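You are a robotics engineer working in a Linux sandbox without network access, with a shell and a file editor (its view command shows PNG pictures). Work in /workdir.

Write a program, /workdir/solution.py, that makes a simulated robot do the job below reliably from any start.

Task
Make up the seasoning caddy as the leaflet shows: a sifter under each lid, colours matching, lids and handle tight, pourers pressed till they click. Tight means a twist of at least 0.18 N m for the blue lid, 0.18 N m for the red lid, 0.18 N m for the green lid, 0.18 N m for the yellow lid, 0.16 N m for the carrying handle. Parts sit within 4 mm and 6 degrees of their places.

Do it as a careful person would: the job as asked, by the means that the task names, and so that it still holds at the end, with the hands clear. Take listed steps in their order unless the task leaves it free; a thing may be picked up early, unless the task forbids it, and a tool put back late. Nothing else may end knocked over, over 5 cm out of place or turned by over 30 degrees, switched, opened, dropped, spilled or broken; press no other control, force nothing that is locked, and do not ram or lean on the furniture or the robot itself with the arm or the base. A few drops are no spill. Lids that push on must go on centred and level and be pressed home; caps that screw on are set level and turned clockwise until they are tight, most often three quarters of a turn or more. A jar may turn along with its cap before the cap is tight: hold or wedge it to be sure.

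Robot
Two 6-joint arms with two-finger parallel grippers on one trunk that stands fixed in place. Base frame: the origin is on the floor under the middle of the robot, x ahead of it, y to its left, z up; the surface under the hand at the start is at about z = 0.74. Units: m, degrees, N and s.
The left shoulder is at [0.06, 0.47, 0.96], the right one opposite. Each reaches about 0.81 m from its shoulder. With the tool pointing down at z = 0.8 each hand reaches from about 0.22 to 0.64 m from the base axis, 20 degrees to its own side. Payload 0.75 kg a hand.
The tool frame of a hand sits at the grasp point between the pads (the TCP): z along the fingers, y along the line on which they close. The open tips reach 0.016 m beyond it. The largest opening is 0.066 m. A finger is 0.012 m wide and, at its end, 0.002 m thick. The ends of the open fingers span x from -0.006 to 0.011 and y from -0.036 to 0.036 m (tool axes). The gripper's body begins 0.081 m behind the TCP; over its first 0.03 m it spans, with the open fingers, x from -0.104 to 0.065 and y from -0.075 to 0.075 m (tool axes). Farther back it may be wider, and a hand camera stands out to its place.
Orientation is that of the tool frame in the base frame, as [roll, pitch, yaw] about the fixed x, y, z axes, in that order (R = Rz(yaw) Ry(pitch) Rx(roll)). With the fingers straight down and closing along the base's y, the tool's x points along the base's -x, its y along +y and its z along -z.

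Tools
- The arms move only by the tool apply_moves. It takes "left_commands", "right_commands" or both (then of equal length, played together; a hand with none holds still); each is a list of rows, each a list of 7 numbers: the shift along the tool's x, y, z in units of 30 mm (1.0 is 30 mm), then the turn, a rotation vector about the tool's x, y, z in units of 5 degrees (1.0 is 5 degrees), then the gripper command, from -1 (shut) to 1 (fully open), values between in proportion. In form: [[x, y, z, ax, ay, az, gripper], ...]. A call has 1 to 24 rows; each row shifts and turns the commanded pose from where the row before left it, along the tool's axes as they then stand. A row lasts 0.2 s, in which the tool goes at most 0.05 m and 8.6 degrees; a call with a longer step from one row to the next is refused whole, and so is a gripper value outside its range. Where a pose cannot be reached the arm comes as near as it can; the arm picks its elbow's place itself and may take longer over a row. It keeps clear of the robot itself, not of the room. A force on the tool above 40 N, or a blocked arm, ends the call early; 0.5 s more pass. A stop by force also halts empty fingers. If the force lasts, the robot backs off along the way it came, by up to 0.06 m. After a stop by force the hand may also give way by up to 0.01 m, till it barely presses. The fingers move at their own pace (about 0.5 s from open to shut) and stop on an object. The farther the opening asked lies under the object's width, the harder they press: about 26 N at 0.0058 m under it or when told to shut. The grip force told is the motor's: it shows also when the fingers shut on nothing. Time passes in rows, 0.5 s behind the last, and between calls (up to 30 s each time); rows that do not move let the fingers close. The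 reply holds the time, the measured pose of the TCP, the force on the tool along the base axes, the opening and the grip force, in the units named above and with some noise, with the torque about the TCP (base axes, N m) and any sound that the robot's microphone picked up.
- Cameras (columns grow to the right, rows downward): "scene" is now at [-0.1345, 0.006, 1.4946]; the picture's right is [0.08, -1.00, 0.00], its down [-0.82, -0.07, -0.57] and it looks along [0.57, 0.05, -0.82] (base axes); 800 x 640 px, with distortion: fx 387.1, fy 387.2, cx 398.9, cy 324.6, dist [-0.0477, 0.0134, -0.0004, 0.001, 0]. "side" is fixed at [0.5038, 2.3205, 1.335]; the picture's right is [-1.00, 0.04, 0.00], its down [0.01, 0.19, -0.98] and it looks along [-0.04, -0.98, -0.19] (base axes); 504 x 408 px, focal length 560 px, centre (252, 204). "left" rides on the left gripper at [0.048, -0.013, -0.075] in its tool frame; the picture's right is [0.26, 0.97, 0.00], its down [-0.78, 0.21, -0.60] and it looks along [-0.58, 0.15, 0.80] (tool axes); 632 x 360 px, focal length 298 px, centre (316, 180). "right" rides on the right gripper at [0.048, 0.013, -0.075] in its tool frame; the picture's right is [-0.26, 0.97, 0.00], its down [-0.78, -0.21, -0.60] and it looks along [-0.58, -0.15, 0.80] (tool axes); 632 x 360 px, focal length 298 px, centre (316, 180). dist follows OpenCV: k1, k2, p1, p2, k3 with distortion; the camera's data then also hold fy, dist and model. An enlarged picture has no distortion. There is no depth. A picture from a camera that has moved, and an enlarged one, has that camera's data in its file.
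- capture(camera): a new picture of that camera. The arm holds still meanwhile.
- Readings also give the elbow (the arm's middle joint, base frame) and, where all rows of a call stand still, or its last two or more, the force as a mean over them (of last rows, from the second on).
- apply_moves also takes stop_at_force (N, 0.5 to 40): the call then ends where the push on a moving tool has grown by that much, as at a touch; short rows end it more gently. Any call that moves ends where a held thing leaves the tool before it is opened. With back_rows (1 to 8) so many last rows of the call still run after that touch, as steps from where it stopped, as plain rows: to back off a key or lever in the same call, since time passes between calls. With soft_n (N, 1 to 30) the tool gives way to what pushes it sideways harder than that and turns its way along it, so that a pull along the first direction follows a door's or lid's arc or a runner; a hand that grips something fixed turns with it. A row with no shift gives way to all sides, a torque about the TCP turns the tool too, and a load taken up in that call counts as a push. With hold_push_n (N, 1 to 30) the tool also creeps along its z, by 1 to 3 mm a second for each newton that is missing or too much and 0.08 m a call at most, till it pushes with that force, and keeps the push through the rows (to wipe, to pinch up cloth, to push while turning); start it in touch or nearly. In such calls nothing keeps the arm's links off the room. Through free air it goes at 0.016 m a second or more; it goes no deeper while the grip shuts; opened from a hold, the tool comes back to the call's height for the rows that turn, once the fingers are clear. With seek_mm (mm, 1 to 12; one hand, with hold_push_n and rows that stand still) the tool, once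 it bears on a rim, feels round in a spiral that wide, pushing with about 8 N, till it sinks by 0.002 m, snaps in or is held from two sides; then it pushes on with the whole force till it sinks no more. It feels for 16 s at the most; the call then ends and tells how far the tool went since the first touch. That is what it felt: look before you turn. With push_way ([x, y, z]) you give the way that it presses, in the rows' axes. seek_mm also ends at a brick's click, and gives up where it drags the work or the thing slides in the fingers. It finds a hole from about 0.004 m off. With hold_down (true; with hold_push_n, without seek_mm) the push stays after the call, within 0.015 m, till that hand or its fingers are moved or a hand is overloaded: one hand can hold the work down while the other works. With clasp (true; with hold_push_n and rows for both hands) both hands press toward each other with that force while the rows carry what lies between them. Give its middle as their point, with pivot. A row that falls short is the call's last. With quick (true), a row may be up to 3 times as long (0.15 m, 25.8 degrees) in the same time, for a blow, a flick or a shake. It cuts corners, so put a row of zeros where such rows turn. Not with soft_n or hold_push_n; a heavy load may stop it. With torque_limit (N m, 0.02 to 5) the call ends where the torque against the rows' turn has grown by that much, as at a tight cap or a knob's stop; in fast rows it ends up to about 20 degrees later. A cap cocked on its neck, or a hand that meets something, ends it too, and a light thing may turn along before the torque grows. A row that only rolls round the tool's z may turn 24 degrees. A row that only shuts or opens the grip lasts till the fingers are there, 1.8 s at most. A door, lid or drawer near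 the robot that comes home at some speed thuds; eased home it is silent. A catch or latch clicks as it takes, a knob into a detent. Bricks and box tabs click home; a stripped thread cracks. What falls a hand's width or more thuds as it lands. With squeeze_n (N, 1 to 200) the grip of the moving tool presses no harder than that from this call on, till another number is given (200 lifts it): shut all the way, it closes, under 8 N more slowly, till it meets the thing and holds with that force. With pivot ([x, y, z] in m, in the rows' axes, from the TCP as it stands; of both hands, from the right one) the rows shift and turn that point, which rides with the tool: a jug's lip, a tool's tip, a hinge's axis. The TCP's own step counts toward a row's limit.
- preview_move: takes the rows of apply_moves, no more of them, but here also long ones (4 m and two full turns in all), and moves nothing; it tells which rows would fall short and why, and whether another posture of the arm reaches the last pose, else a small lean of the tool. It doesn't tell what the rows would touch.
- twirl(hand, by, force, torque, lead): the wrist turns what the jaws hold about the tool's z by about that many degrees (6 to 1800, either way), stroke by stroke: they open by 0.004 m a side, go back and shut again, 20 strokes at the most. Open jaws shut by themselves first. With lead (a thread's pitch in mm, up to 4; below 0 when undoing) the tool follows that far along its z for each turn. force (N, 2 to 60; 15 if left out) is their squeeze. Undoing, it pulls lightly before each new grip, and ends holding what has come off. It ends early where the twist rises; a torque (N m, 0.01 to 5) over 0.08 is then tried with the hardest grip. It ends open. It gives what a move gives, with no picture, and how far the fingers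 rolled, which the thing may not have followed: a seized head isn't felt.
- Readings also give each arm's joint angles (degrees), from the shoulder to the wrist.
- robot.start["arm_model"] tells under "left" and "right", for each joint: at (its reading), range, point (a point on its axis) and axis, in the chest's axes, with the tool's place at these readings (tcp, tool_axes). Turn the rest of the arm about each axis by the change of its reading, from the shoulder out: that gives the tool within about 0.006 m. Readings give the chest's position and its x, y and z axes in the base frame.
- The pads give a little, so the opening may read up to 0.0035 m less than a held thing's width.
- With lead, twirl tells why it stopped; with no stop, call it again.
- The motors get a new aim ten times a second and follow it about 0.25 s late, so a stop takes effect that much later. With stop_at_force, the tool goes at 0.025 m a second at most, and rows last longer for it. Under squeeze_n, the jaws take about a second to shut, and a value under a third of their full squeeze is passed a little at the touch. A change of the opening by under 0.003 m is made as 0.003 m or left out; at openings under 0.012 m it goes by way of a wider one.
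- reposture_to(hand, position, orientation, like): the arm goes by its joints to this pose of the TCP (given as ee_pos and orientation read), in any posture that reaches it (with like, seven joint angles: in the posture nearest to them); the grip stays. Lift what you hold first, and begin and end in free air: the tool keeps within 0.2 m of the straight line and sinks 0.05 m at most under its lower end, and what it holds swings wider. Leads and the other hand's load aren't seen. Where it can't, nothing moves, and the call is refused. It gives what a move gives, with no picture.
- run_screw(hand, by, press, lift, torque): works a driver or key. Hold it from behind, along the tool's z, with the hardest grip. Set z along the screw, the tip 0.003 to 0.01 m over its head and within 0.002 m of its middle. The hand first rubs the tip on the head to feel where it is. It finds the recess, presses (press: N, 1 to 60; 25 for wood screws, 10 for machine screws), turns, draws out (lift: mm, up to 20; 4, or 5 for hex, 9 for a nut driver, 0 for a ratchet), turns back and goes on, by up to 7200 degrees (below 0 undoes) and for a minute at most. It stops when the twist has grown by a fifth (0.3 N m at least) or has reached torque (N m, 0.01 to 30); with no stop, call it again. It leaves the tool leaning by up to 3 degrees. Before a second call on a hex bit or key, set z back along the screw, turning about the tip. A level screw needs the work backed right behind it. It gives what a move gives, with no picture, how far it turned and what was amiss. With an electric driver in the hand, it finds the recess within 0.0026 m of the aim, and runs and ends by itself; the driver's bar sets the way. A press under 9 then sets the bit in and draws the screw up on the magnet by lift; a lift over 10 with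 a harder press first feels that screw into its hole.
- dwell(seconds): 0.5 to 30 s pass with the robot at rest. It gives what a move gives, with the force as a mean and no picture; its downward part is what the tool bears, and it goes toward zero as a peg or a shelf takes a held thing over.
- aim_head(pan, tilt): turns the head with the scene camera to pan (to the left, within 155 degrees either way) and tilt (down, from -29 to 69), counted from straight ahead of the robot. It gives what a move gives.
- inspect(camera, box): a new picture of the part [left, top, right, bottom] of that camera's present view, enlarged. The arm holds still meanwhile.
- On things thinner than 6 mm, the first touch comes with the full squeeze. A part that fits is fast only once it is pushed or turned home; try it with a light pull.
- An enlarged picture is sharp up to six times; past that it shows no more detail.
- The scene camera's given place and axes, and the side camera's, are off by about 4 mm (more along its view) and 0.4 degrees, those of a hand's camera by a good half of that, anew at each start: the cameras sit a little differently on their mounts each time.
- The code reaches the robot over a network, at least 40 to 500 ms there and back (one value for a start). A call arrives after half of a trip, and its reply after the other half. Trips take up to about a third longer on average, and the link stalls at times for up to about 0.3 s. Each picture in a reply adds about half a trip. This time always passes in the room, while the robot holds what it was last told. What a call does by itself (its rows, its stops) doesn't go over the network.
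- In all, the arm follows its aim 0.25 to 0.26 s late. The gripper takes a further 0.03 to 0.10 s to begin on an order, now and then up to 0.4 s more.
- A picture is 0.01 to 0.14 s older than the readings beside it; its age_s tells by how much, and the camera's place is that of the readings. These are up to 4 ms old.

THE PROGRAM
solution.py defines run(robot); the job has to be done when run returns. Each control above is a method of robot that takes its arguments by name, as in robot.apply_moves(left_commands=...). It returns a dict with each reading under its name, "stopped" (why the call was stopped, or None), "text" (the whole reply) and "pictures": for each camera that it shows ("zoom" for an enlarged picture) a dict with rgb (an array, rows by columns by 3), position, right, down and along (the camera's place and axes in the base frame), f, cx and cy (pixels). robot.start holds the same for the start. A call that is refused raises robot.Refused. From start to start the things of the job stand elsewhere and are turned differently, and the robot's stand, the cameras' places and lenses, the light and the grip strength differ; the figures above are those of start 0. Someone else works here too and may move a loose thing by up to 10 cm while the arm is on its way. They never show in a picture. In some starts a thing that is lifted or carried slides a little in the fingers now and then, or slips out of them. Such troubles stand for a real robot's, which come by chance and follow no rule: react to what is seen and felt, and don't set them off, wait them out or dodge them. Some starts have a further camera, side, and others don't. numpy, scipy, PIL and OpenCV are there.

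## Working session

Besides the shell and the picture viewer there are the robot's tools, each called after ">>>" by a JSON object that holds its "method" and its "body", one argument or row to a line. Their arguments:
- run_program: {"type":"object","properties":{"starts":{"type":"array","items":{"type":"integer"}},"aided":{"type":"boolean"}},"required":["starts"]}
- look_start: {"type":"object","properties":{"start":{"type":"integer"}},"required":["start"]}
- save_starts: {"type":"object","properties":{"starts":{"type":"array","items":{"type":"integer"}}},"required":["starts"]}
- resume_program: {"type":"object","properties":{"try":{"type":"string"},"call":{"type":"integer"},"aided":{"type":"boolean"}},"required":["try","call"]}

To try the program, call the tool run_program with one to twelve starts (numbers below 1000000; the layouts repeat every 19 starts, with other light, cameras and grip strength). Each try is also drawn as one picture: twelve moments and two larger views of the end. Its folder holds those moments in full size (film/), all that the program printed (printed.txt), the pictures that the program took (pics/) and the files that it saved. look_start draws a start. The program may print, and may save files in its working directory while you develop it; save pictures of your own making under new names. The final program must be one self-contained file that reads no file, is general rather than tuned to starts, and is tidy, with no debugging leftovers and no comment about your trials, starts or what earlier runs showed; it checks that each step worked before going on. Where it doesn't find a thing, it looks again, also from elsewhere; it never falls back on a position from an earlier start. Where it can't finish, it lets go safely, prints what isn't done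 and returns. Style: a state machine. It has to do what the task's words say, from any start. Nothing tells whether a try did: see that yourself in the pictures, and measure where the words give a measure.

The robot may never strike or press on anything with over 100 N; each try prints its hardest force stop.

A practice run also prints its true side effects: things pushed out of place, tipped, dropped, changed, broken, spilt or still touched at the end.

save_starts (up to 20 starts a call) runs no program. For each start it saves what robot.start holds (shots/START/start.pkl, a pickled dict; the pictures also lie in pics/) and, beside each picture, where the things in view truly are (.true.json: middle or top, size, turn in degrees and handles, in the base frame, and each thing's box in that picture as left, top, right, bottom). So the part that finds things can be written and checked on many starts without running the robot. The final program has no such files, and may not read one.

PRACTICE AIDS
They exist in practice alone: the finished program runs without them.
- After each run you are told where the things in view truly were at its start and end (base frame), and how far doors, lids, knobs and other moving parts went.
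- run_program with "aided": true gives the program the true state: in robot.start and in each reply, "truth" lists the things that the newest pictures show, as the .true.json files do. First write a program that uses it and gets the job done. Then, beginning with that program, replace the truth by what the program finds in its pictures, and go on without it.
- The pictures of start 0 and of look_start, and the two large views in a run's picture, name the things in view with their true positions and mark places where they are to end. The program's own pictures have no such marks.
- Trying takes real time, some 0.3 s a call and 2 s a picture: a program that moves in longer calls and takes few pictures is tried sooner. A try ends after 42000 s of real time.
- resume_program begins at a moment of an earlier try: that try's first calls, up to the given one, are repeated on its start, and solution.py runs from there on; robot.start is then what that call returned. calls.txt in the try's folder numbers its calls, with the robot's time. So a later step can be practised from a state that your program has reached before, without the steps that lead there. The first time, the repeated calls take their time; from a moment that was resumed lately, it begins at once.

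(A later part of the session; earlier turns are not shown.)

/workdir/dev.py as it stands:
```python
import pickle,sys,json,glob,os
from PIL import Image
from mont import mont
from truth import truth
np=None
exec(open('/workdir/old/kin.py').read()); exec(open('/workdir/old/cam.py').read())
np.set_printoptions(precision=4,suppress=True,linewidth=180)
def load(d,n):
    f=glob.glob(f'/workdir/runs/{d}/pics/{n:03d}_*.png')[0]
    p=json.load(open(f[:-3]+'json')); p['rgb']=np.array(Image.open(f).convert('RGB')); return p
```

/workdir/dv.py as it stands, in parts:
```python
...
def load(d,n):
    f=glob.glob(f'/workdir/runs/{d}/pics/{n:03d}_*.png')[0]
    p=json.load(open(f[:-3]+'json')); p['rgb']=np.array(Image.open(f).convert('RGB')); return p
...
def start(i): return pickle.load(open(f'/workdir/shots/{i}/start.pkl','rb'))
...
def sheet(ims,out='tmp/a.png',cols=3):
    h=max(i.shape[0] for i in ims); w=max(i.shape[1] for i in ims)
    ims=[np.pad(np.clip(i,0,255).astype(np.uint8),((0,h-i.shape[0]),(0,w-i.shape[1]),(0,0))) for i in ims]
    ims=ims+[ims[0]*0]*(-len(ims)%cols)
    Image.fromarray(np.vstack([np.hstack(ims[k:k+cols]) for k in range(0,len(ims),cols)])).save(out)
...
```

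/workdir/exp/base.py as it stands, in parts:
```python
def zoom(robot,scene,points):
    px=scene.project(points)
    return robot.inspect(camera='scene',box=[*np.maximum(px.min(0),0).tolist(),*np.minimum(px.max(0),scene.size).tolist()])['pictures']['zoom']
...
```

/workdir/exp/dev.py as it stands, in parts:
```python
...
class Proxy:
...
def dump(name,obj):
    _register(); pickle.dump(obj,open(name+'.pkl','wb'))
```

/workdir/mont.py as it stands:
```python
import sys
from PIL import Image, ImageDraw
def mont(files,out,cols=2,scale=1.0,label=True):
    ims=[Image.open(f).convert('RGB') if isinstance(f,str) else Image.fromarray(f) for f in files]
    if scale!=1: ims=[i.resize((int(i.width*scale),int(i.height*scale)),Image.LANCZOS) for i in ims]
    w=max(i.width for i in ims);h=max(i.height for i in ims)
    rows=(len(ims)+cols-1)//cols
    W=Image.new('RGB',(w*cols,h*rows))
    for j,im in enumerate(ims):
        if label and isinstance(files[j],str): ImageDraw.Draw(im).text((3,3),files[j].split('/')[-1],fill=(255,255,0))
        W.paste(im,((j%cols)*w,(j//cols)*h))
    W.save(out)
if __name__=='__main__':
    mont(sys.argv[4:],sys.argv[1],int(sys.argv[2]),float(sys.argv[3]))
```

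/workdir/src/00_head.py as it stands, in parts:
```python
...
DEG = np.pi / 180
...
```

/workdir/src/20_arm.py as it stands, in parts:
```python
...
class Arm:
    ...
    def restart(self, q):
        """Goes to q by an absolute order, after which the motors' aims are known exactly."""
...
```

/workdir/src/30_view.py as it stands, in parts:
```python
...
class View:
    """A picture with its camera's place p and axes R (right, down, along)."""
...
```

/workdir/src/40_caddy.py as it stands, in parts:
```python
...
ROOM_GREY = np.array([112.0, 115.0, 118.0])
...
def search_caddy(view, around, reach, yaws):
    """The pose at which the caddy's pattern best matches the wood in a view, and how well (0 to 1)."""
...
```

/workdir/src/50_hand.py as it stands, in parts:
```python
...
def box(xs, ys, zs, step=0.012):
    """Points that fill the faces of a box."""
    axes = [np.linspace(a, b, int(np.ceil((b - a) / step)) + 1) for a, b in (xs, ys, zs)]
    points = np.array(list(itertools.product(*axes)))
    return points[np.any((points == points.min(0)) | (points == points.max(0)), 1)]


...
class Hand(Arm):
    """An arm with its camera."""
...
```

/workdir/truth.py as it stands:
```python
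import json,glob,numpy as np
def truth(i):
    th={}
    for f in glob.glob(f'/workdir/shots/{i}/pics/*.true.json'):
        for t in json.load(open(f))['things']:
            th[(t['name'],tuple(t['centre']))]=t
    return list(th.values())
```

```bash
cd /workdir && cat src/45_parts.py src/50_hand.py
```

```text
# ---------------------------------------------------------------- parts

PAINT = {"blue": (55, 95, 170), "red": (180, 55, 50), "green": (65, 135, 80), "yellow": (210, 175, 55),
         "orange": (200, 110, 45), "wood": (160, 125, 75)}


def likeness(rgb, colour):
    """How much these pixels look like a colour, from 0 to 1."""
    tint, light = chroma(rgb), np.mean(rgb, -1)
    if colour in PAINT:
        own = chroma(PAINT[colour])
        along, across = tint @ unit(own), tint @ unit(own[::-1] * [1, -1])
        strength = np.clip((along / norm(own) - 0.3) / 0.3, 0, 1)
        return np.float32(strength * np.exp(-0.5 * (np.arctan2(across, along) / (13 * DEG)) ** 4))
    grey = np.clip((0.1 - norm(tint)) / 0.04, 0, 1)
    return np.float32(grey * np.clip((95 - light) / 30, 0, 1) if colour == "black" else grey)


def outline_of(colour):
    """Rates the colours on both sides of an edge as the outline of a piece of this colour."""
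    def rate(inner, outer):
        if colour == "white":
            return likeness(inner, colour) * (np.min(inner, -1) > np.min(outer, -1))
        if colour == "black":
            return likeness(inner, colour) * (np.mean(inner, -1) < np.mean(outer, -1))
        if colour == "steel":
            return likeness(inner, colour)
        return likeness(inner, colour) * (1.15 - likeness(outer, colour))
    return rate


def profile(*corners):
    """The outline of a turned piece from its foot up, given as (radius, height) in mm."""
    return 0.001 * np.array(corners, float).T


# The room that each kind of part takes up.
BULK = {
    "jar": profile((23.3, 0), (23.3, 52), (18.5, 56), (18.5, 70)),
    "cruet": profile((22.3, 0), (22.3, 72), (12, 90), (12, 104)),
    "holder": profile((15, 0), (15, 61)),
    "sifter": profile((18.8, 0), (18.8, 10)),
    "lid": profile((23.3, 0), (23.3, 23)),
    "pourer": profile((7, 0), (7, 8.9), (13, 9), (13, 20.5), (3.5, 23.5), (2.3, 40.5)),
    "handle": profile((6.5, 0), (6.5, 127), (17, 136), (17, 148), (9, 155)),
    "stand": profile((11, 0), (11, 22)),
}
# The pieces of it that a camera makes out, with their colour (None: the part's own).
LOOKS = {
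    "jar": [(None, profile((23.3, 17.5), (23.3, 45)))],
    "cruet": [(None, profile((22.3, 23.5), (22.3, 50.5)))],
    "holder": [("steel", profile((15, 0), (15, 57))), ("steel", profile((13, 60.5), (0, 60.5))),
               ("black", profile((3, 61), (0, 61)))],
    "sifter": [(None, profile((0, 0), (18.8, 0), (18.8, 10), (0, 10)))],
    "lid": [(None, profile((0, 0), (23.3, 0), (23.3, 23), (0, 23)))],
    "pourer": [(None, profile((0, 0), (6, 0), (7, 1.5), (7, 9), (13, 9), (13, 20.5), (3.5, 23.5))),
               ("steel", profile((3.5, 23.5), (2.3, 40.5), (0, 40.5)))],
    "handle": [("steel", profile((0, 0), (6.5, 0), (6.5, 127))),
               (None, profile((6.5, 127), (17, 136), (17, 148), (9, 155), (0, 155)))],
    "stand": [("steel", profile((0, 0), (11, 0), (11, 22), (0, 22))), ("black", profile((6.5, 22), (0, 22)))],
}


class Part:
    """A turned part: where the middle of its foot is, and its axis from there to its top."""

    def __init__(self, kind, colour, p=(0, 0, 0), axis=UP):
        self.kind, self.colour = kind, colour
        self.p, self.axis = np.array(p, float), unit(axis)
        self.radius, self.height = BULK[kind].max(1)

    def __str__(self):
        return self.kind if self.colour in ("steel", "white", "wood") else f"{self.colour} {self.kind}"

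    @property
    def middle(self):
        return self.at(self.height / 2)

    @property
    def upright(self):
        return self.axis[2] > 0.7

    def at(self, height):
        return self.p + height * self.axis

    def posed(self, p, axis=UP, height=0.0):
        """The same part with this axis, and with the point at this height on it at p."""
        return Part(self.kind, self.colour, p - height * unit(axis), axis)

    def holds(self, points, shape, margin=0.0):
        """Whether points lie within a profile of the part, grown by a margin."""
        d = points - self.p
        z = d @ self.axis
        r = np.sqrt(np.maximum(np.sum(d * d, -1) - z * z, 0))
        return (r < np.interp(z, shape[1], shape[0]) + margin) & (z > shape[1, 0] - margin) & (z < shape[1, -1] + margin)

    def rings(self, step=1.0, count=16):
        """Rings of points on its surface, at each corner of its bulk and at most a step apart."""
        radii, heights = BULK[self.kind]
        z = np.union1d(heights, np.arange(0, self.height, step))
        ring = heading(np.arange(count) * 2 * np.pi / count) @ between(UP, self.axis).T
        return self.p + z[:, None, None] * self.axis + np.interp(z, heights, radii)[:, None, None] * ring

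    def hide_in(self, view, grow=3):
        rings = self.rings()
        for pair in zip(rings, rings[1:]):
            view.hide(np.vstack(pair), grow)

    def edges(self, eye):
        """The edges that an eye sees, as a list of (points, way into the piece, way along the edge, colour)."""
        sight = eye - self.p
        height = sight @ self.axis
        u = unit(sight - height * self.axis)
        v, away = np.cross(self.axis, u), max(sight @ u, 1e-6)
        groups = []
        for colour, shape in LOOKS[self.kind]:
            rows = []
            r, z = shape
            dr, dz = unit(np.diff(shape).T).T
            for k in np.nonzero(r)[0]:
                angles = np.linspace(0, 2 * np.pi, int(12 + 1700 * r[k]), endpoint=False)
                out = np.outer(np.cos(angles), u) + np.outer(np.sin(angles), v)
                # A rim shows as an outline where just one of the faces that meet there faces the eye.
                below, above = ((dz[j] * (away * np.cos(angles) - r[k]) - dr[j] * (height - z[k])) / norm(sight)
                                if 0 <= j < len(dr) else -np.ones_like(angles) for j in (k - 1, k))
                for j, way, shown in ((k - 1, -1, (below > 0.1) & (above < 0)), (k, 1, (above > 0.1) & (below < 0))):
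                    rows += [(self.at(z[k]) + r[k] * o, way * (dr[j] * o + dz[j] * self.axis), np.cross(self.axis, o))
                             for o in out[shown]]
            for k in np.nonzero(dz > 0.1)[0]:
                slope = dr[k] / dz[k]
                c = (r[k] + slope * (height - z[k])) / away
                for o in [c * u + side * np.sqrt(1 - c * c) * v for side in (1, -1)] if abs(c) < 1 else []:
                    rows += [(self.at(z[k] + h) + (r[k] + slope * h) * o, -o, dr[k] * o + dz[k] * self.axis)
                             for h in np.arange(0.001, z[k + 1] - z[k], 0.0025)]
            if not rows:
                continue
            points, inward, along = np.array(rows).transpose(1, 0, 2)
            shown = np.ones(len(points), bool)
            if self.kind in ("pourer", "handle"):
                to_eye = unit(eye - points)
                outward = unit(np.cross(to_eye, along))
                outward *= -np.sign(np.sum(outward * inward, 1))[:, None]
                run = np.arange(-0.04, 0.04, 0.001)
                rays = (points + 0.0008 * outward)[:, None] + to_eye[:, None] * run[:, None]
                shown = ~np.any(self.holds(rays, shape) | self.holds(rays, BULK[self.kind]) & (run > 0), 1)
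            if shown.any():
                groups.append((points[shown], inward[shown], along[shown], colour or self.colour))
        return groups

    def trace(self, view, reach):
        """Its edge points that a view shows, with the pixels and normals found, and how many were in sight."""
        results, seen = [(np.zeros((0, 3)), np.zeros((0, 2)), np.zeros((0, 2)))], 0
        for points, inward, along, colour in self.edges(view.p):
            found, normal, good, in_sight = trace(view, points, inward, along, reach, outline_of(colour), 2.5)
            results.append((points[good], found[good], normal[good]))
            seen += in_sight.sum()
        return (*(np.concatenate(column) for column in zip(*results)), seen)

    def contrast(self, view, shifts, width):
        """How plainly a view shows its outline, this wide, with the part moved by each of these shifts (0 to 1)."""
        total, count = 0.0, 0
        for points, inward, along, colour in self.edges(view.p):
            pixels = view.project(points + shifts[:, None])
            across = max(1.5, width * view.scale(self.middle)) * edge_normals(view, points, inward, along)
            inner, outer = (sample(view.rgb, pixels + way * across) for way in (1, -1))
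            plain = np.minimum(norm(inner - outer) / 35, 1) * np.minimum(outline_of(colour)(inner, outer), 1)
            total, count = total + np.where(view.shows(pixels), plain, 0.25).sum(1), count + len(points)
        return total / max(count, 1) + np.zeros(len(shifts))


def search_part(view, parts, reach, step=0.002):
    """The best match in a view among these poses of a part, each shifted level within reach, and its contrast."""
    shifts = level_grid([-reach] * 2, [reach + 1e-6] * 2, 0, step).reshape(-1, 3)
    scores = np.array([part.contrast(view, shifts, 0.8 * step) for part in parts])
    k, j = np.unravel_index(scores.argmax(), scores.shape)
    return parts[k].posed(parts[k].p + shifts[j], parts[k].axis), scores[k, j]


def fit_part(views, part, shift, lean, reaches=(0.003, 0.002, 0.001, 0.001)):
    """Fits a part's pose to its edges in some views.

    The columns of shift and lean span how far its middle is expected to be off and turned.
    Returns the part as fitted, and the share of its edges in sight that fit.
    """
    first, x = part, np.zeros(6)

    def moved(x):
        return first.posed(first.middle + shift @ x[:3], rot(lean @ x[3:]) @ first.axis, first.height / 2)

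    for reach in reaches:
        sizes = [max(2.0, reach * view.scale(first.middle)) for view in views]
        traces = [part.trace(view, size) for view, size in zip(views, sizes)]

        def residual(x):
            now = moved(x)
            turn = between(part.axis, now.axis)
            return np.concatenate([misfit(view, now.p + (t[0] - part.p) @ turn.T, *t[1:3]) * min(1.0, 3 / size)
                                   for view, t, size in zip(views, traces, sizes)]), x
        x = gauss_newton(residual, x, 2, 0.6)[0]
        fitting = np.sum(np.abs(residual(x)[0]) < 1.2)
        part = moved(x)
    return part, fitting / max(sum(t[3] for t in traces), 25)


# ---------------------------------------------------------------- hands

def box(xs, ys, zs, step=0.012):
    """Points that fill the faces of a box."""
    axes = [np.linspace(a, b, int(np.ceil((b - a) / step)) + 1) for a, b in (xs, ys, zs)]
    points = np.array(list(itertools.product(*axes)))
    return points[np.any((points == points.min(0)) | (points == points.max(0)), 1)]


TIP = 0.016
FINGER_X = 0.0025
# A finger's sections from its tip up: height over the tip, half its width, and its thickness.
FINGER = np.array([[0.0, 0.0052, 0.002], [0.052, 0.0215, 0.019], [0.063, 0.031, 0.023], [0.095, 0.024, 0.023]])
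BODY = np.vstack([box((-0.024, 0.024), (-0.076, 0.076), (-0.104, -0.077)),
                  box((-0.035, 0.03), (-0.032, 0.032), (-0.23, -0.104)),
                  box((-0.037, 0.027), (-0.024, 0.024), (-0.014, 0.014)) @ rot_y(-27 * DEG) + [-0.072, 0, -0.126],
                  box((0.024, 0.066), (-0.026, 0.026), (-0.097, -0.071))])


def finger_points(opening, side):
    """Points on the edges and faces of one finger, in the tool frame."""
    heights = np.r_[np.arange(0, 0.03, 0.003), np.arange(0.03, FINGER[-1, 0], 0.008)]
    half, thick = (np.interp(heights, FINGER[:, 0], FINGER[:, k]) for k in (1, 2))
    return np.vstack([np.stack([FINGER_X + x * half, side * (opening / 2 + y * thick), TIP - heights], 1)
                      for x in (-1, 0, 1) for y in (0, 1)])


def hand_points(opening):
    return np.vstack([finger_points(opening, 1), finger_points(opening, -1), BODY])


class Hand(Arm):
    """An arm with its camera."""

    def __init__(self, robot, name):
        super().__init__(robot, name)
        self.gain = None
        self.sightings = []
        self.held = None
        self.picture_offset = self.pose_in(robot.start["pictures"][name])[0] - chain(self.q)[0]
        self.rest = self.solve(np.array([0.22, -0.66 * self.side, 1.05]), hand_axes(-50 * DEG * self.side))

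    def pose_in(self, picture):
        """The tool's pose from the shoulder, as the motors told it when the picture was taken."""
        view = View(picture)
        R = view.R @ self.lens_axes.T
        return view.p - R @ self.lens - self.shoulder, R

    def look(self):
        picture = self.robot.capture(camera=self.name)["pictures"][self.name]
        p, R = self.pose_in(picture)
        q = inverse(p - self.picture_offset, R, self.q)
        self.q = self.q if q is None else q
        if self.gain is None:
            self.gain = ROOM_GREY / np.percentile(picture["rgb"].reshape(-1, 3), 60, axis=0)
        view = View(picture, self.camera(), self.gain)
        p, R = self.pose()
        for side in (1, -1):
            points = finger_points(self.width, side)
            view.hide(p + points[points[:, 2] > -0.03] @ R.T, 4)
            view.hide(p + points[(points[:, 2] < -0.02) & (points[:, 2] > -0.06)] @ R.T, 4)
        return view

    def sighting_poses(self, caddy, count):
        """Joint readings from which the camera sees the caddy, as unlike one another as can be."""
        random = np.random.default_rng(0)
        corners = caddy.place(np.array([[x, y, 0] for x in (-0.11, 0.11) for y in (-0.05, 0.05)]))
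        lens, axes = self.mount()
        body = hand_points(OPEN)[::7]
        toward = bearing(caddy.p - self.shoulder)
        options = []
        for _ in range(6000):
            way, tilt, roll = random.uniform([-1.5, -10 * DEG, -1.6], [1.5, 35 * DEG, 1.6])
            R = hand_axes(toward + way, tilt) @ rot_z(roll)
            sight = unit((R @ axes) @ [*random.uniform([-0.35, -0.25], [0.35, 0.1]), 1])
            p = caddy.p - random.uniform(0.24, 0.42) * sight - R @ lens
            points = p + body @ R.T
            if p[2] < 0.92 or p[2] > 1.08 or p[0] < 0.25 or points[:, 0].max() > caddy.p[0] + 0.08:
                continue
            q = self.solve(p, R, margin=8 * DEG)
            if q is not None and abs(q[3]) < 60 * DEG:
                def rays(c):
                    place, turn = self.camera(q, c)
                    return (unit(corners - place) @ turn).ravel()
                c = self.calibration
                options.append((q, np.stack([rays(c + step) - rays(c) for step in np.diag(CALIBRATION_SPREAD)], 1)))
                if len(options) == 120:
                    break
        info, chosen = 1e-6 * np.eye(len(CALIBRATION_SPREAD)), []
        for _ in range(min(count, len(options))):
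            q, J = options.pop(int(np.argmax([np.linalg.slogdet(info + J.T @ J)[1] for _, J in options])))
            info += J.T @ J
            chosen.append(q)
        tour = [self.q]
        while chosen:
            tour.append(chosen.pop(int(np.argmin([np.abs(q - tour[-1]).max() for q in chosen]))))
        return tour[1:]

    def sight(self, caddy):
        """Adds a view of the caddy, whose place is known, to the calibration. False if it is not made out."""
        view = self.look()
        for _ in range(1 if self.sightings else 2):
            seen, _ = search_caddy(view, caddy.p, 0.08, caddy.yaw + np.arange(-12, 13, 2) * DEG)
            if not self.sightings:
                self.gain = WOOD / seen.colour(view)
                view.rgb = view.raw * np.float32(self.gain)
        view = view.moved(np.r_[0, 0, caddy.yaw - seen.yaw, caddy.p - seen.p], seen.p)
        view, edges, share = register(view, caddy)
        if share < 0.6 or len(edges[0]) < 120:
            return False
        self.sightings.append((self.q, view, edges))
        self.refit()
        return True

    def refit(self):
        """Fits the calibration to all sightings. Returns the scatter that is left, in pixels."""
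        def residual(c):
            data = []
            for q, view, edges in self.sightings:
                view.p, view.R = self.camera(q, c)
                data.append(misfit(view, *edges))
            return np.concatenate(data), 3 * c / CALIBRATION_SPREAD
        self.calibration = gauss_newton(residual, self.calibration, 3)[0]
        return residual(self.calibration)[0].std()

    def take(self, part):
        """Notes that the fingers hold this part, as it stands now."""
        p, R = self.pose()
        self.held = part.posed((part.p - p) @ R, part.axis @ R)

    def carried(self, pose=None):
        """The held part, where it is with the tool at this pose."""
        p, R = pose or self.pose()
        return self.held.posed(p + R @ self.held.p, R @ self.held.axis)

    def placing(self, foot, near, axis=UP):
        """The tool pose nearest to the axes `near` that puts the held part's foot there, along this axis."""
        R = between(near @ self.held.axis, axis) @ near
        return foot - R @ self.held.p, R
```

```bash
cd /workdir && cat dv.py dims.py t1.py shw.py build.py exp/dev.py exp/base.py exp/prim.py exp/e15.py; ls runs; ls shots/0 shots/0/pics; cat shots/0/pics/000_scene.true.json | head -c 2500
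```

```text
import pickle,sys,json,glob,os,time
from PIL import Image
from mont import mont
from truth import truth
for _f in sorted(glob.glob('/workdir/src/*.py')): exec(compile(open(_f).read(),_f,'exec'))
np.set_printoptions(precision=4,suppress=True,linewidth=180)
def load(d,n):
    f=glob.glob(f'/workdir/runs/{d}/pics/{n:03d}_*.png')[0]
    p=json.load(open(f[:-3]+'json')); p['rgb']=np.array(Image.open(f).convert('RGB')); return p
class Fake:
    def __init__(s,start): s.start=start
def start(i): return pickle.load(open(f'/workdir/shots/{i}/start.pkl','rb'))
def dots(im,px,col=(255,0,255),r=0):
    for u in np.asarray(px).reshape(-1,2):
        if np.all(np.abs(u)<5000): cv2.circle(im,(int(round(u[0])),int(round(u[1]))),r,col,-1)
    return im

import types
def unpickle(path):
    m=types.ModuleType('<run_path>'); g=dict(globals())
    for f in ('exp/dev.py','exp/base.py'): exec(open('/workdir/'+f).read(),g)
    m.__dict__.update(g); sys.modules['<run_path>']=m
    return pickle.load(open(glob.glob('/workdir/runs/'+path)[0],'rb'))
def sheet(ims,out='tmp/a.png',cols=3):
    h=max(i.shape[0] for i in ims); w=max(i.shape[1] for i in ims)
    ims=[np.pad(np.clip(i,0,255).astype(np.uint8),((0,h-i.shape[0]),(0,w-i.shape[1]),(0,0))) for i in ims]
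    ims=ims+[ims[0]*0]*(-len(ims)%cols)
    Image.fromarray(np.vstack([np.hstack(ims[k:k+cols]) for k in range(0,len(ims),cols)])).save(out)
def img(v,k=1): return np.ascontiguousarray(np.clip(v.rgb*k,0,255).astype(np.uint8))
def plane(v,o,u,w,ur,wr,mm=4,k=1,grid=10):
    """resample view on the plane o+a*u+b*w (mm ranges), with a grid"""
    a=np.arange(ur[0],ur[1],1/mm); b=np.arange(wr[1],wr[0],-1/mm)
    P=o+(a[None,:,None]*u+b[:,None,None]*w)*1e-3
    im=np.ascontiguousarray(np.clip(sample(v.rgb,v.project(P))*k,0,255).astype(np.uint8))
    for x in range(-300,300,grid):
        for y in range(-300,300,grid):
            c=(int(round((x-ur[0])*mm)),int(round((wr[1]-y)*mm))); cv2.circle(im,c,2 if x==0 or y==0 else 1,(255,0,255) if (x%50 and y%50) else (0,255,255),-1)
    return im
def overlay(v,part,half=None,size=360,reach=3):
    c=v.project(part.at(part.height/2)); half=half or int(v.scale(part.p)*max(.045,part.height*.62)); k=size/(2*half)
    M=np.array([[k,0,size/2-k*c[0]],[0,k,size/2-k*c[1]]]); im=cv2.warpAffine(img(v),M,(size,size),flags=cv2.INTER_CUBIC)
    T=lambda px: px*k+M[:,2]
    for g in part.edges(v.p): dots(im,T(v.project(g[0])),(0,255,255),1)
    dots(im,T(part.trace(v,reach)[1]),(255,0,255),1)
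    return im
from dv import *
def fitdims(cases,kind,setter,x0,sd):
    """cases: list of [views,part,shift,lean]"""
    x=np.array(x0,float)
    def cost(x):
        setter(x); tot=0;n=0
        for c in cases:
            p=Part(kind,c[1].colour,c[1].p,c[1].axis); p,sh=fit_part(c[0],p,c[2],c[3],(0.0015,0.001)); c.append(p)
            for v in c[0]:
                pts,f,nm,seen=p.trace(v,3); r=misfit(v,pts,f,nm); tot+=np.minimum(r*r,2).sum()+2*(seen-len(r)); n+=seen
        return tot/n
    best=cost(x)
    for step in (1,.5,.25):
        for it in range(2):
            for k in range(len(x)):
                for s in (1,-1):
                    while True:
                        y=x.copy(); y[k]+=s*step*sd[k]; c=cost(y)
                        if c<best-1e-4:
                            best,x=c,y
                            for q in cases: q[1]=q[-1]
                        else: break
        print(x,round(best,3))
    cost(x); return x
V=unpickle('014*/views.pkl'); V={k:(v[0] if isinstance(v,(tuple,list)) else v) for k,v in V.items()}
from dims import *
S=np.diag([.003,.003,.003]); Ln=np.eye(3)*.1
cs=[]
for n,col,c,t in (('pourer0','black',[0.429,0.2092,0.7569],[0.4539,0.2033,0.7562]),('pourer1','orange',[0.3289,0.3776,0.7541],[0.3519,0.3707,0.7558])):
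    c,t=np.array(c),np.array(t); vs=[V[f'{n} {s}'] for s in('-1.2','0','1.2')]
    p,sh=fit_part(vs,Part('pourer',col).posed(c,t-c,.015),S,Ln); print(p.p,p.axis,sh); cs.append([vs,p,S,Ln])
def st(x): LOOKS['pourer']=[(None,profile((0,0),(x[0]-1,0),(x[0],1.5),(x[0],x[1]),(x[2],x[1]),(x[2],x[3]),(3.5,x[4]))),('steel',profile((x[5],x[4]),(x[6],x[7]),(0,x[7])))]
fitdims(cs,'pourer',st,[7,9,13,20.5,23.5,3.5,2.3,40.5],[.3,.6,.3,.6,1,.3,.3,.6])
ims=[overlay(v,c[-1],half=55,size=300) for c in cs for v in c[0]]
k,e=np.array([0.5042,-0.2837,0.7603]),np.array([0.6254,-0.2121,0.7566]); vs=[V[f'handle {s}'] for s in('-1','0','1')]
p,sh=fit_part(vs,Part('handle','wood').posed(k,k-e,.142),S,Ln); print(p.p,p.axis,sh); cs=[[vs,p,S,Ln]]
def st(x): LOOKS['handle']=[('steel',profile((0,0),(x[0],0),(x[0],x[1]))),(None,profile((x[2],x[1]),(x[3],x[1]+x[4]),(x[3],x[1]+x[5]),(x[6],x[1]+x[7]),(0,x[1]+x[7])))]
fitdims(cs,'handle',st,[6.5,127,8,17,9,21,10,28],[.3,1,1,.5,1,1,1,1]); print(cs[0][-1].p,cs[0][-1].axis)
ims+=[overlay(v,cs[0][-1],size=450,half=190) for v in vs]
a=np.hstack(ims[:6]); b=np.hstack(ims[6:]); sheet([a,b],cols=1)
from dv import *
S=unpickle(sys.argv[1]+'*/shots.pkl'); sel=eval(sys.argv[2]) if len(sys.argv)>2 else range(len(S)); ims=[]
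for k in sel:
    tag,v,parts=S[k]; im=img(v)
    for p in parts:
        for g in p.edges(v.p): dots(im,v.project(g[0]),(0,255,255),1)
        dots(im,p.trace(v,2)[1],(255,0,255),1)
    if im.shape[0]>400: im=cv2.resize(im,None,fx=360/im.shape[0],fy=360/im.shape[0],interpolation=cv2.INTER_AREA)
    else: im=np.ascontiguousarray(im[:,90:540])
    cv2.putText(im,f'{k} {tag}',(4,14),0,.5,(255,255,0),1); ims.append(im)
sheet(ims,cols=4)
import sys,glob
src=''.join(open(f).read() for f in sorted(glob.glob('/workdir/src/*.py')))
for f in sys.argv[1:]: src+='\n\n'+open(f).read()
open('/workdir/solution.py','w').write(src.rstrip()+'\n')
compile(src,'solution.py','exec')
import pickle, time, sys, types, os, glob
from PIL import Image
np.set_printoptions(precision=4,suppress=True,linewidth=200)
class Proxy:
    def __init__(s,robot): s.attach(robot); s.n=0; s.start=dict(robot.start)
    def attach(s,robot): s.__dict__['robot']=robot; s.Refused=robot.Refused
    def __getstate__(s): return dict(n=s.n,start={k:v for k,v in s.start.items() if k!='pictures'})
    def __setstate__(s,d): s.__dict__.update(d)
    def __getattr__(s,name):
        f=getattr(s.__dict__['robot'],name)
        def call(**k):
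            s.n+=1; r=f(**k); s.last=r; return r
        return call
def _register():
    m=types.ModuleType(__name__); m.__dict__.update(globals()); sys.modules[__name__]=m
def checkpoint(w,name=''):
    _register(); pickle.dump(w,open(f'ck_{w.robot.n}.pkl','wb')); print('checkpoint',w.robot.n,name)
def restore(robot,run,n):
    _register(); w=pickle.load(open(glob.glob(f'/workdir/runs/{run}*/ck_{n}.pkl')[0],'rb')); w.robot.attach(robot); return w
def dump(name,obj):
    _register(); pickle.dump(obj,open(name+'.pkl','wb'))
def zoom(robot,scene,points):
    px=scene.project(points)
    return robot.inspect(camera='scene',box=[*np.maximum(px.min(0),0).tolist(),*np.minimum(px.max(0),scene.size).tolist()])['pictures']['zoom']
class W: pass
def setup(robot,names=('left','right'),count=8):
    w=W(); w.robot=robot=Proxy(robot)
    w.hands={h:Hand(robot,h) for h in ('left','right')}
    for a in w.hands.values(): a.restart(a.rest)
    robot.aim_head(pan=8,tilt=50)
    pic=robot.capture(camera='scene')['pictures']['scene']; w.truth=robot.last.get('truth')
    v=View(pic,gain=ROOM_GREY/np.median(pic['rgb'].reshape(-1,3),0))
    cad,sc=search_caddy(v,np.array([.47,.07]),0.25,np.arange(0,360,3)*DEG)
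    w.gain=WOOD/cad.colour(v)
    z=View(zoom(robot,v,cad.place(box((-.17,.17),(-.095,.095),(-.02,.02),1))),gain=w.gain)
    cad,sh=fit_caddy([z],cad,(0.008,0.006,0.004,0.002))
    z2,e,sh2=register(z,cad)
    w.fix=np.r_[rot_vector(z2.R@z.R.T),z2.p-z.p]; w.scene_raw=v; w.caddy=w.caddy0=cad
    print('caddy',cad.p,cad.yaw/DEG,sc,sh2)
    for h in names:
        a=w.hands[h]
        for q in a.sighting_poses(cad,count):
            a.swing(q); ok=a.sight(cad)
            if not ok: print('sight failed',q/DEG)
        print(h,len(a.sightings),'scatter %.2f'%a.refit(),a.calibration[:5]/DEG,a.calibration[5:8]*1e3,a.calibration[8:11]/DEG,a.calibration[11:14]*1e3,a.calibration[14:]/DEG)
        a.swing(a.rest)
    return w
def scene_zoom(w,points):
    z=View(zoom(w.robot,w.scene_raw,points),gain=w.gain)
    z.p=z.p+w.fix[3:]; z.R=rot(w.fix[:3])@z.R
    return z
def true_at(w,name,k=0):
    """truth of the last scene picture, in my frame"""
    T=w.truth; c=[t for t in T if 'caddy' in t['name']][0]; t=[t for t in T if t['name']==name][k]
    return at_height(w.caddy0.p+rot_z(w.caddy0.yaw-c['yaw']*DEG)@(np.array(t['centre'])-c['centre']),t['foot_top_z'][0])
SHOTS=[]
def shot(tag,v,*parts): SHOTS.append((tag,v,parts)); dump('shots',SHOTS)
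def go(a,p,R,**k): return a.follow(a.line(p,R),**k)
def over(a,p,R,z=.94):
    go(a,at_height(a.pose()[0],max(z,a.pose()[0][2])),None); a.swing(a.solve(at_height(p,z),R)); go(a,p,R)
def truth_now(w,*names):
    T=w.robot.capture(camera='scene')['truth']
    for t in T:
        if any(n in t['name'] for n in names): print('   truth',t['name'],t['centre'],t['yaw'],t['tilt'],{k:v for k,v in t.items() if k not in('name','centre','yaw','tilt','size','box','foot_top_z')})
def pick(w,a,part,h,R,width,hover=.04,zg=.008,squeeze=200):
    G=np.array([FINGER_X,0,zg]); a.opening=min(OPEN,width+.014)
    over(a,part.at(h)-R@G+hover*UP,R)
    v=a.look(); part,sh,n=fit_part([v],part,np.diag([.005,.005,.001]),np.eye(3)*.001); shot('pre',v,part)
    p=part.at(h)-R@G
    go(a,p+.012*UP,R); go(a,p,R); print('at grasp err',((a.pose()[0]-p)*1e3).round(1))
    v=a.look(); part,sh,n=fit_part([v],part,np.diag([.002,.002,.0005]),np.eye(3)*.001); shot('down',v,part)
    a.grip(0,squeeze_n=squeeze); a.take(part); print('grip',a.width,a.grip_force,'held',a.held.p*1e3,a.held.axis)
    go(a,a.pose()[0]+.04*UP,None); inhand(a); 
def inhand(a,v=None):
    v=v or a.look(); R=a.pose()[1]
    f,sh,n=fit_part([v],a.carried(),R*[.002,.002,.001],R*np.array([1,1,.01])*DEG); a.take(f); shot('held',v,f); print('  in hand',a.held.p*1e3,a.held.axis,round(sh,2),n,a.width); return v
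def lower(a,foot,R,heights,**k):
    for dz in heights:
        p,R=a.placing(foot+dz*UP,R); st=go(a,p,R,free=dz>0.001,**k); c=a.carried()
        print('  want %.1f'%(dz*1e3),'foot',((c.p-foot)*1e3).round(1),'axis',(c.axis[:2]/DEG).round(1),'F',a.force,st or '',a.reply.get('sound') or '')
def recaddy(w,a,v,placed=()):
    for part in placed: v.hide(part.hull(),3)
    if a.held: v.hide(a.carried().hull(),3)
    cad,sh=fit_caddy([v],w.caddy); print('  caddy moved',((cad.state-w.caddy.state)*[1e3,1e3,1/DEG]).round(2),round(sh,2)); w.caddy=cad
def release(a,width):
    a.grip(width); a.held=None; go(a,a.pose()[0]+.05*UP,None)
def yaws(w):
    T=w.robot.capture(camera='scene')['truth']; g=lambda n:[t for t in T if n in t['name']][0]
    return g('caddy')['yaw'],g('caddy')['centre'][:2],g('cumin')['yaw'],g('cumin')['tilt'],g('yellow lid')['yaw'],g('yellow lid')['centre'][2]
def heard(a): return [l for l in a.reply['text'].split('\n') if not l.startswith(('left','right','t:','chest','head','truth'))]
def run(robot):
    w=restore(robot,'016',127); 
    a=w.hands['right']; b=w.hands['left']; foot=w.caddy.well('yellow')
    a.read(robot.start); a.find_aim(); robot=w.robot; a.held=None
    a.grip(.06); go(a,at_height(foot,.89),None); 
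    G=np.array([FINGER_X,0,.009]); Ra=hand_axes(96*DEG,35*DEG); pa=foot+.069*UP-Ra@G
    a.restart(a.solve(pa-.07*Ra[:,2]+.02*UP,Ra))
    Rb=hand_axes(-100*DEG,57*DEG); pb=foot+.028*UP-Rb@G; b.opening=.06
    b.swing(b.solve(pb-.07*Rb[:,2]+.1*UP,Rb)); go(b,pb-.05*Rb[:,2],Rb)
    jar=Part('jar','yellow',foot); lid=Part('lid','yellow',foot+.0545*UP)
    for h in (a,b):
        v=h.look(); f,sh,n=fit_part([v],jar,np.diag([.003,.003,.002]),np.eye(3)*.001); g,sh2,n2=fit_part([v],lid,np.diag([.003,.003,.002]),np.eye(3)*.001); shot(h.name,v,f,g); print(h.name,(f.p-foot)*1e3,sh,n,(g.p-foot)*1e3,sh2,n2)
    go(b,pb-.015*Rb[:,2],Rb); go(b,pb,Rb); print('b err',(b.pose()[0]-pb)*1e3); shot('b at',b.look(),jar); b.grip(0); print(b.width,yaws(w))
    go(a,pa-.015*Ra[:,2],Ra); go(a,pa,Ra); print('a err',(a.pose()[0]-pa)*1e3); shot('a at',a.look(),lid); a.grip(0); print(a.width,yaws(w))
    checkpoint(w,'both hold')
    for k in range(1,9):
        Rt=rot_z(-4*k*DEG); c=foot+.066*UP
        if a.line(c+Rt@(pa-c),Rt@Ra) is None: break
        st=go(a,c+Rt@(pa-c),Rt@Ra,free=False); y=yaws(w)
        print(k*4,'Ta',a.torque,'Tb',b.torque,'F',a.force,'q5 %.0f'%(a.q[4]/DEG),'az %.1f'%(bearing(a.pose()[1][:,2])/DEG),y,'rel',wrap((y[4]-y[2])*DEG)//DEG,(st or '')[:30],str(heard(a))[:100],a.width)
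    print(a.reply['text'][-400:])
    a.grip(.06); b.grip(.06); print(yaws(w))
    shot('scene',scene_zoom(w,foot+box((-.15,.15),(-.15,.15),(0,.2),1)))
002_start0
003_start0
004_start0
004_start13
004_start8
005_start13
006_start16
007_start14
007_start15
007_start3
007_start5
007_start7
007_start9
008_start0
009_start0
010_start0
011_start0
012_start0
013_start0
014_start0
015_start0
016_start0
017_start0
018_start0
019_start0
020_start0
021_start0
022_start0
023_start0
024_start0
025_start0
shots/0:
pics
start.pkl

shots/0/pics:
000_left.json
000_left.png
000_left.true.json
000_right.json
000_right.png
000_right.true.json
000_scene.json
000_scene.png
000_scene.true.json
000_side.json
000_side.png
000_side.true.json
{"time_s": 0.0, "things": [{"name": "bamboo caddy", "centre": [0.448, -0.01, 0.761], "size": [0.3, 0.15, 0.042], "yaw": -170.0, "tilt": 0, "foot_top_z": [0.74, 0.782], "box": [391, 257, 468, 365]}, {"name": "salt jar", "centre": [0.466, 0.286, 0.779], "size": [0.046, 0.046, 0.07], "yaw": 54.0, "tilt": 0, "foot_top_z": [0.744, 0.814], "box": [293, 273, 316, 303]}, {"name": "sifter", "centre": [0.468, -0.296, 0.749], "size": [0.038, 0.038, 0.01], "yaw": -125.0, "tilt": 0, "foot_top_z": [0.744, 0.754], "box": [534, 301, 551, 315]}, {"name": "chilli jar", "centre": [0.309, 0.276, 0.775], "size": [0.046, 0.046, 0.07], "yaw": -66.0, "tilt": 0, "foot_top_z": [0.74, 0.81], "box": [281, 327, 307, 358]}, {"name": "sifter", "centre": [0.37, -0.37, 0.749], "size": [0.038, 0.038, 0.01], "yaw": 69.0, "tilt": 0, "foot_top_z": [0.744, 0.754], "box": [571, 336, 589, 351]}, {"name": "pepper jar", "centre": [0.398, 0.29, 0.779], "size": [0.046, 0.046, 0.07], "yaw": -90.0, "tilt": 0, "foot_top_z": [0.744, 0.814], "box": [285, 294, 309, 325]}, {"name": "sifter", "centre": [0.372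, -0.442, 0.749], "size": [0.038, 0.038, 0.01], "yaw": 88.0, "tilt": 0, "foot_top_z": [0.744, 0.754], "box": [602, 337, 621, 352]}, {"name": "cumin jar", "centre": [0.488, 0.375, 0.779], "size": [0.046, 0.046, 0.07], "yaw": -90.0, "tilt": 0, "foot_top_z": [0.744, 0.814], "box": [260, 264, 284, 294]}, {"name": "sifter", "centre": [0.328, -0.295, 0.745], "size": [0.038, 0.038, 0.01], "yaw": 90.0, "tilt": 0, "foot_top_z": [0.74, 0.75], "box": [541, 350, 559, 367]}, {"name": "soy cruet", "centre": [0.555, 0.277, 0.796], "size": [0.044, 0.044, 0.104], "yaw": 126.0, "tilt": 0, "foot_top_z": [0.744, 0.848], "box": [304, 242, 326, 275]}, {"name": "vinegar cruet", "centre": [0.561, 0.371, 0.796], "size": [0.044, 0.044, 0.104], "yaw": -94.0, "tilt": 0, "foot_top_z": [0.744, 0.848], "box": [271, 251, 292, 272]}, {"name": "toothpick holder", "centre": [0.555, 0.214, 0.774], "size": [0.03, 0.03, 0.061], "yaw": -81.0, "tilt": 0, "foot_top_z": [0.744, 0.805], "box": [332, 251, 346, 275]}, {"name": "blue lid", "centre": [0.592, -0.358, 0.755], "size": [0.047, 0.047, 0.023], "yaw": -87.0, "tilt": 0, "foot_top_z": [0.744, 0.767], "box": [550, 260, 571, 280]}, {"name": "red lid", "centre": [0.573, -0.435, 0.755], "size": [0.047, 0.047, 0.023], "yaw": -90.0, "tilt": 0, "foot_top_z": [0.744, 0.767], "box": [580, 268, 602, 288]}, {"name": "green lid", "centre": [0.488, -0.435, 0.755], "size": [0.047, 0.047, 0.023], "yaw": -9
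```

View /workdir/start0/pics/000_scene.png

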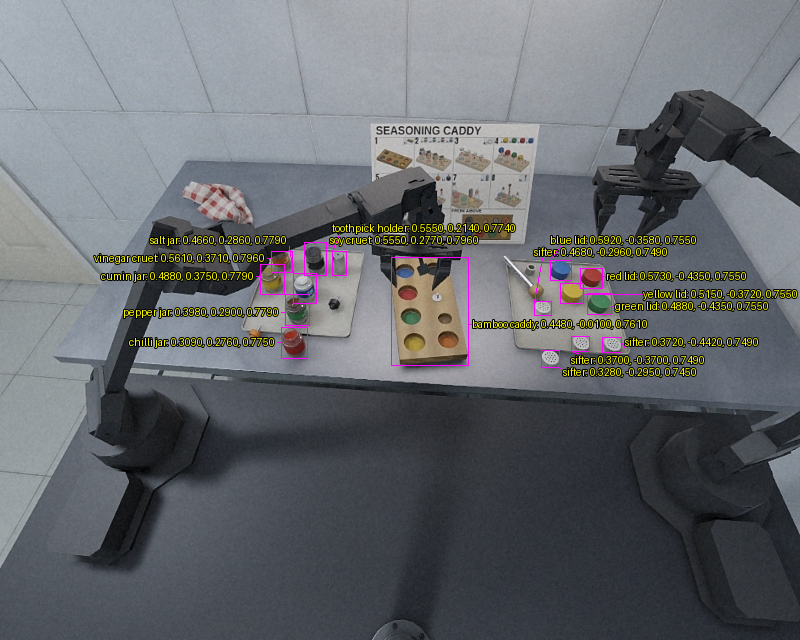

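```bash
cd /workdir && cat > t2.py <<'E'
from dv import *
L=pickle.load(open('runs/007_start7/log.pkl','rb'))
print(type(L),[type(x) for x in L]); 
ims=[]
for x in L:
    print(x.keys() if isinstance(x,dict) else len(x))
    p=x['pictures'] if 'pictures' in x else x
    p=list(p.values())[0] if 'rgb' not in p else p
    print({k:v for k,v in p.items() if k!='rgb'}); ims.append(p['rgb'])
sheet(ims,cols=2)
E
python3 t2.py
```

```text
<class 'list'> [<class 'dict'>, <class 'dict'>, <class 'dict'>, <class 'dict'>]
dict_keys(['position', 'right', 'down', 'along', 'f', 'cx', 'cy', 'fy', 'dist', 'model', 'age_s', 'rgb'])
{'position': array([-0.1299,  0.0107,  1.5013]), 'right': array([ 0.1382, -0.9904,  0.    ]), 'down': array([-0.7582, -0.1058, -0.6434]), 'along': array([ 0.6372,  0.0889, -0.7655]), 'f': 335.3, 'cx': 398.9, 'cy': 324.6, 'fy': 335.4, 'dist': array([-0.0477,  0.0134, -0.0004,  0.001 ,  0.    ]), 'model': 'radial', 'age_s': 0.081}
dict_keys(['position', 'right', 'down', 'along', 'f', 'cx', 'cy', 'age_s', 'rgb'])
{'position': array([-0.1299,  0.0107,  1.5013]), 'right': array([ 0.1382, -0.9904,  0.    ]), 'down': array([-0.7582, -0.1058, -0.6434]), 'along': array([ 0.6372,  0.0889, -0.7655]), 'f': 1316.6, 'cx': 932.5, 'cy': 326.9, 'age_s': 0.09}
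dict_keys(['position', 'right', 'down', 'along', 'f', 'cx', 'cy', 'age_s', 'rgb'])
{'position': array([-0.1299,  0.0107,  1.5013]), 'right': array([ 0.1382, -0.9904,  0.    ]), 'down': array([-0.7582, -0.1058, -0.6434]), 'along': array([ 0.6372,  0.0889, -0.7655]), 'f': 1396.8, 'cx': 422.2, 'cy': 268.9, 'age_s': 0.079}
dict_keys(['position', 'right', 'down', 'along', 'f', 'cx', 'cy', 'age_s', 'rgb'])
{'position': array([-0.1299,  0.0107,  1.5013]), 'right': array([ 0.1382, -0.9904,  0.    ]), 'down': array([-0.7582, -0.1058, -0.6434]), 'along': array([ 0.6372,  0.0889, -0.7655]), 'f': 1305.7, 'cx': -191.4, 'cy': 214.9, 'age_s': 0.078}
```

View /workdir/tmp/a.png

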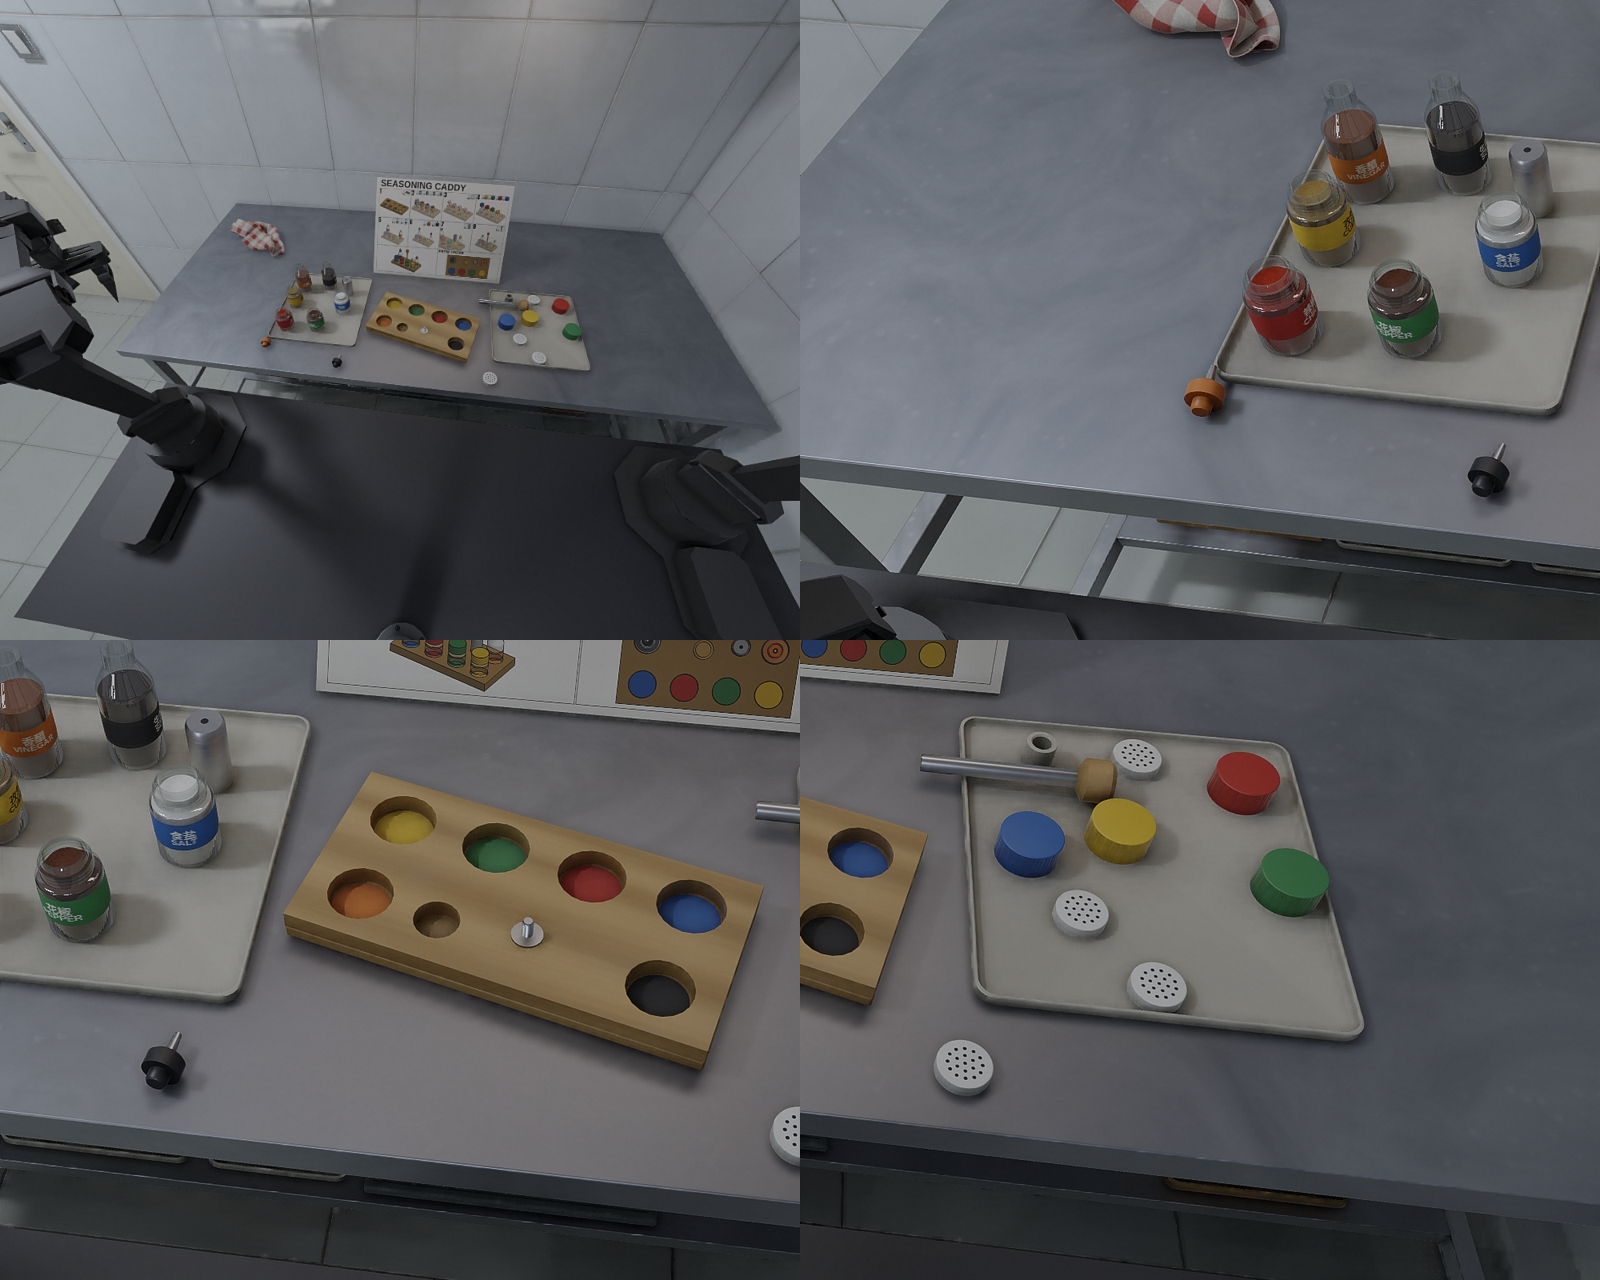

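```bash
cd /workdir && cat > exp/e16.py <<'E'
def run(robot):
    robot=Proxy(robot); log=dict(start={k:v for k,v in robot.start.items() if k!='pictures'})
    hands={h:Hand(robot,h) for h in ('left','right')}
    for a in hands.values(): a.restart(a.rest)
    robot.aim_head(pan=8,tilt=50)
    r=robot.capture(camera='scene'); pic=log['scene']=r['pictures']['scene']; log['truth']=r.get('truth')
    v=View(pic,gain=ROOM_GREY/np.median(pic['rgb'].reshape(-1,3),0))
    cad,sc=search_caddy(v,np.array([.47,.07]),0.25,np.arange(0,360,3)*DEG); y=cad.p[1]
    log['middle']=zoom(robot,v,box((.2,.76),(y-.22,y+.22),(.74,.74),1))
    log['left']=zoom(robot,v,np.vstack([box((.24,.70),(y+.1,y+.54),(.74,.74),1),[[.68,y+.3,.85]]]))
    log['right']=zoom(robot,v,box((.24,.72),(y-.54,y-.1),(.74,.74),1))
    pickle.dump(log,open('log.pkl','wb'))
E
python3 build.py exp/dev.py exp/base.py exp/e16.py
```

```text
(no output)
```

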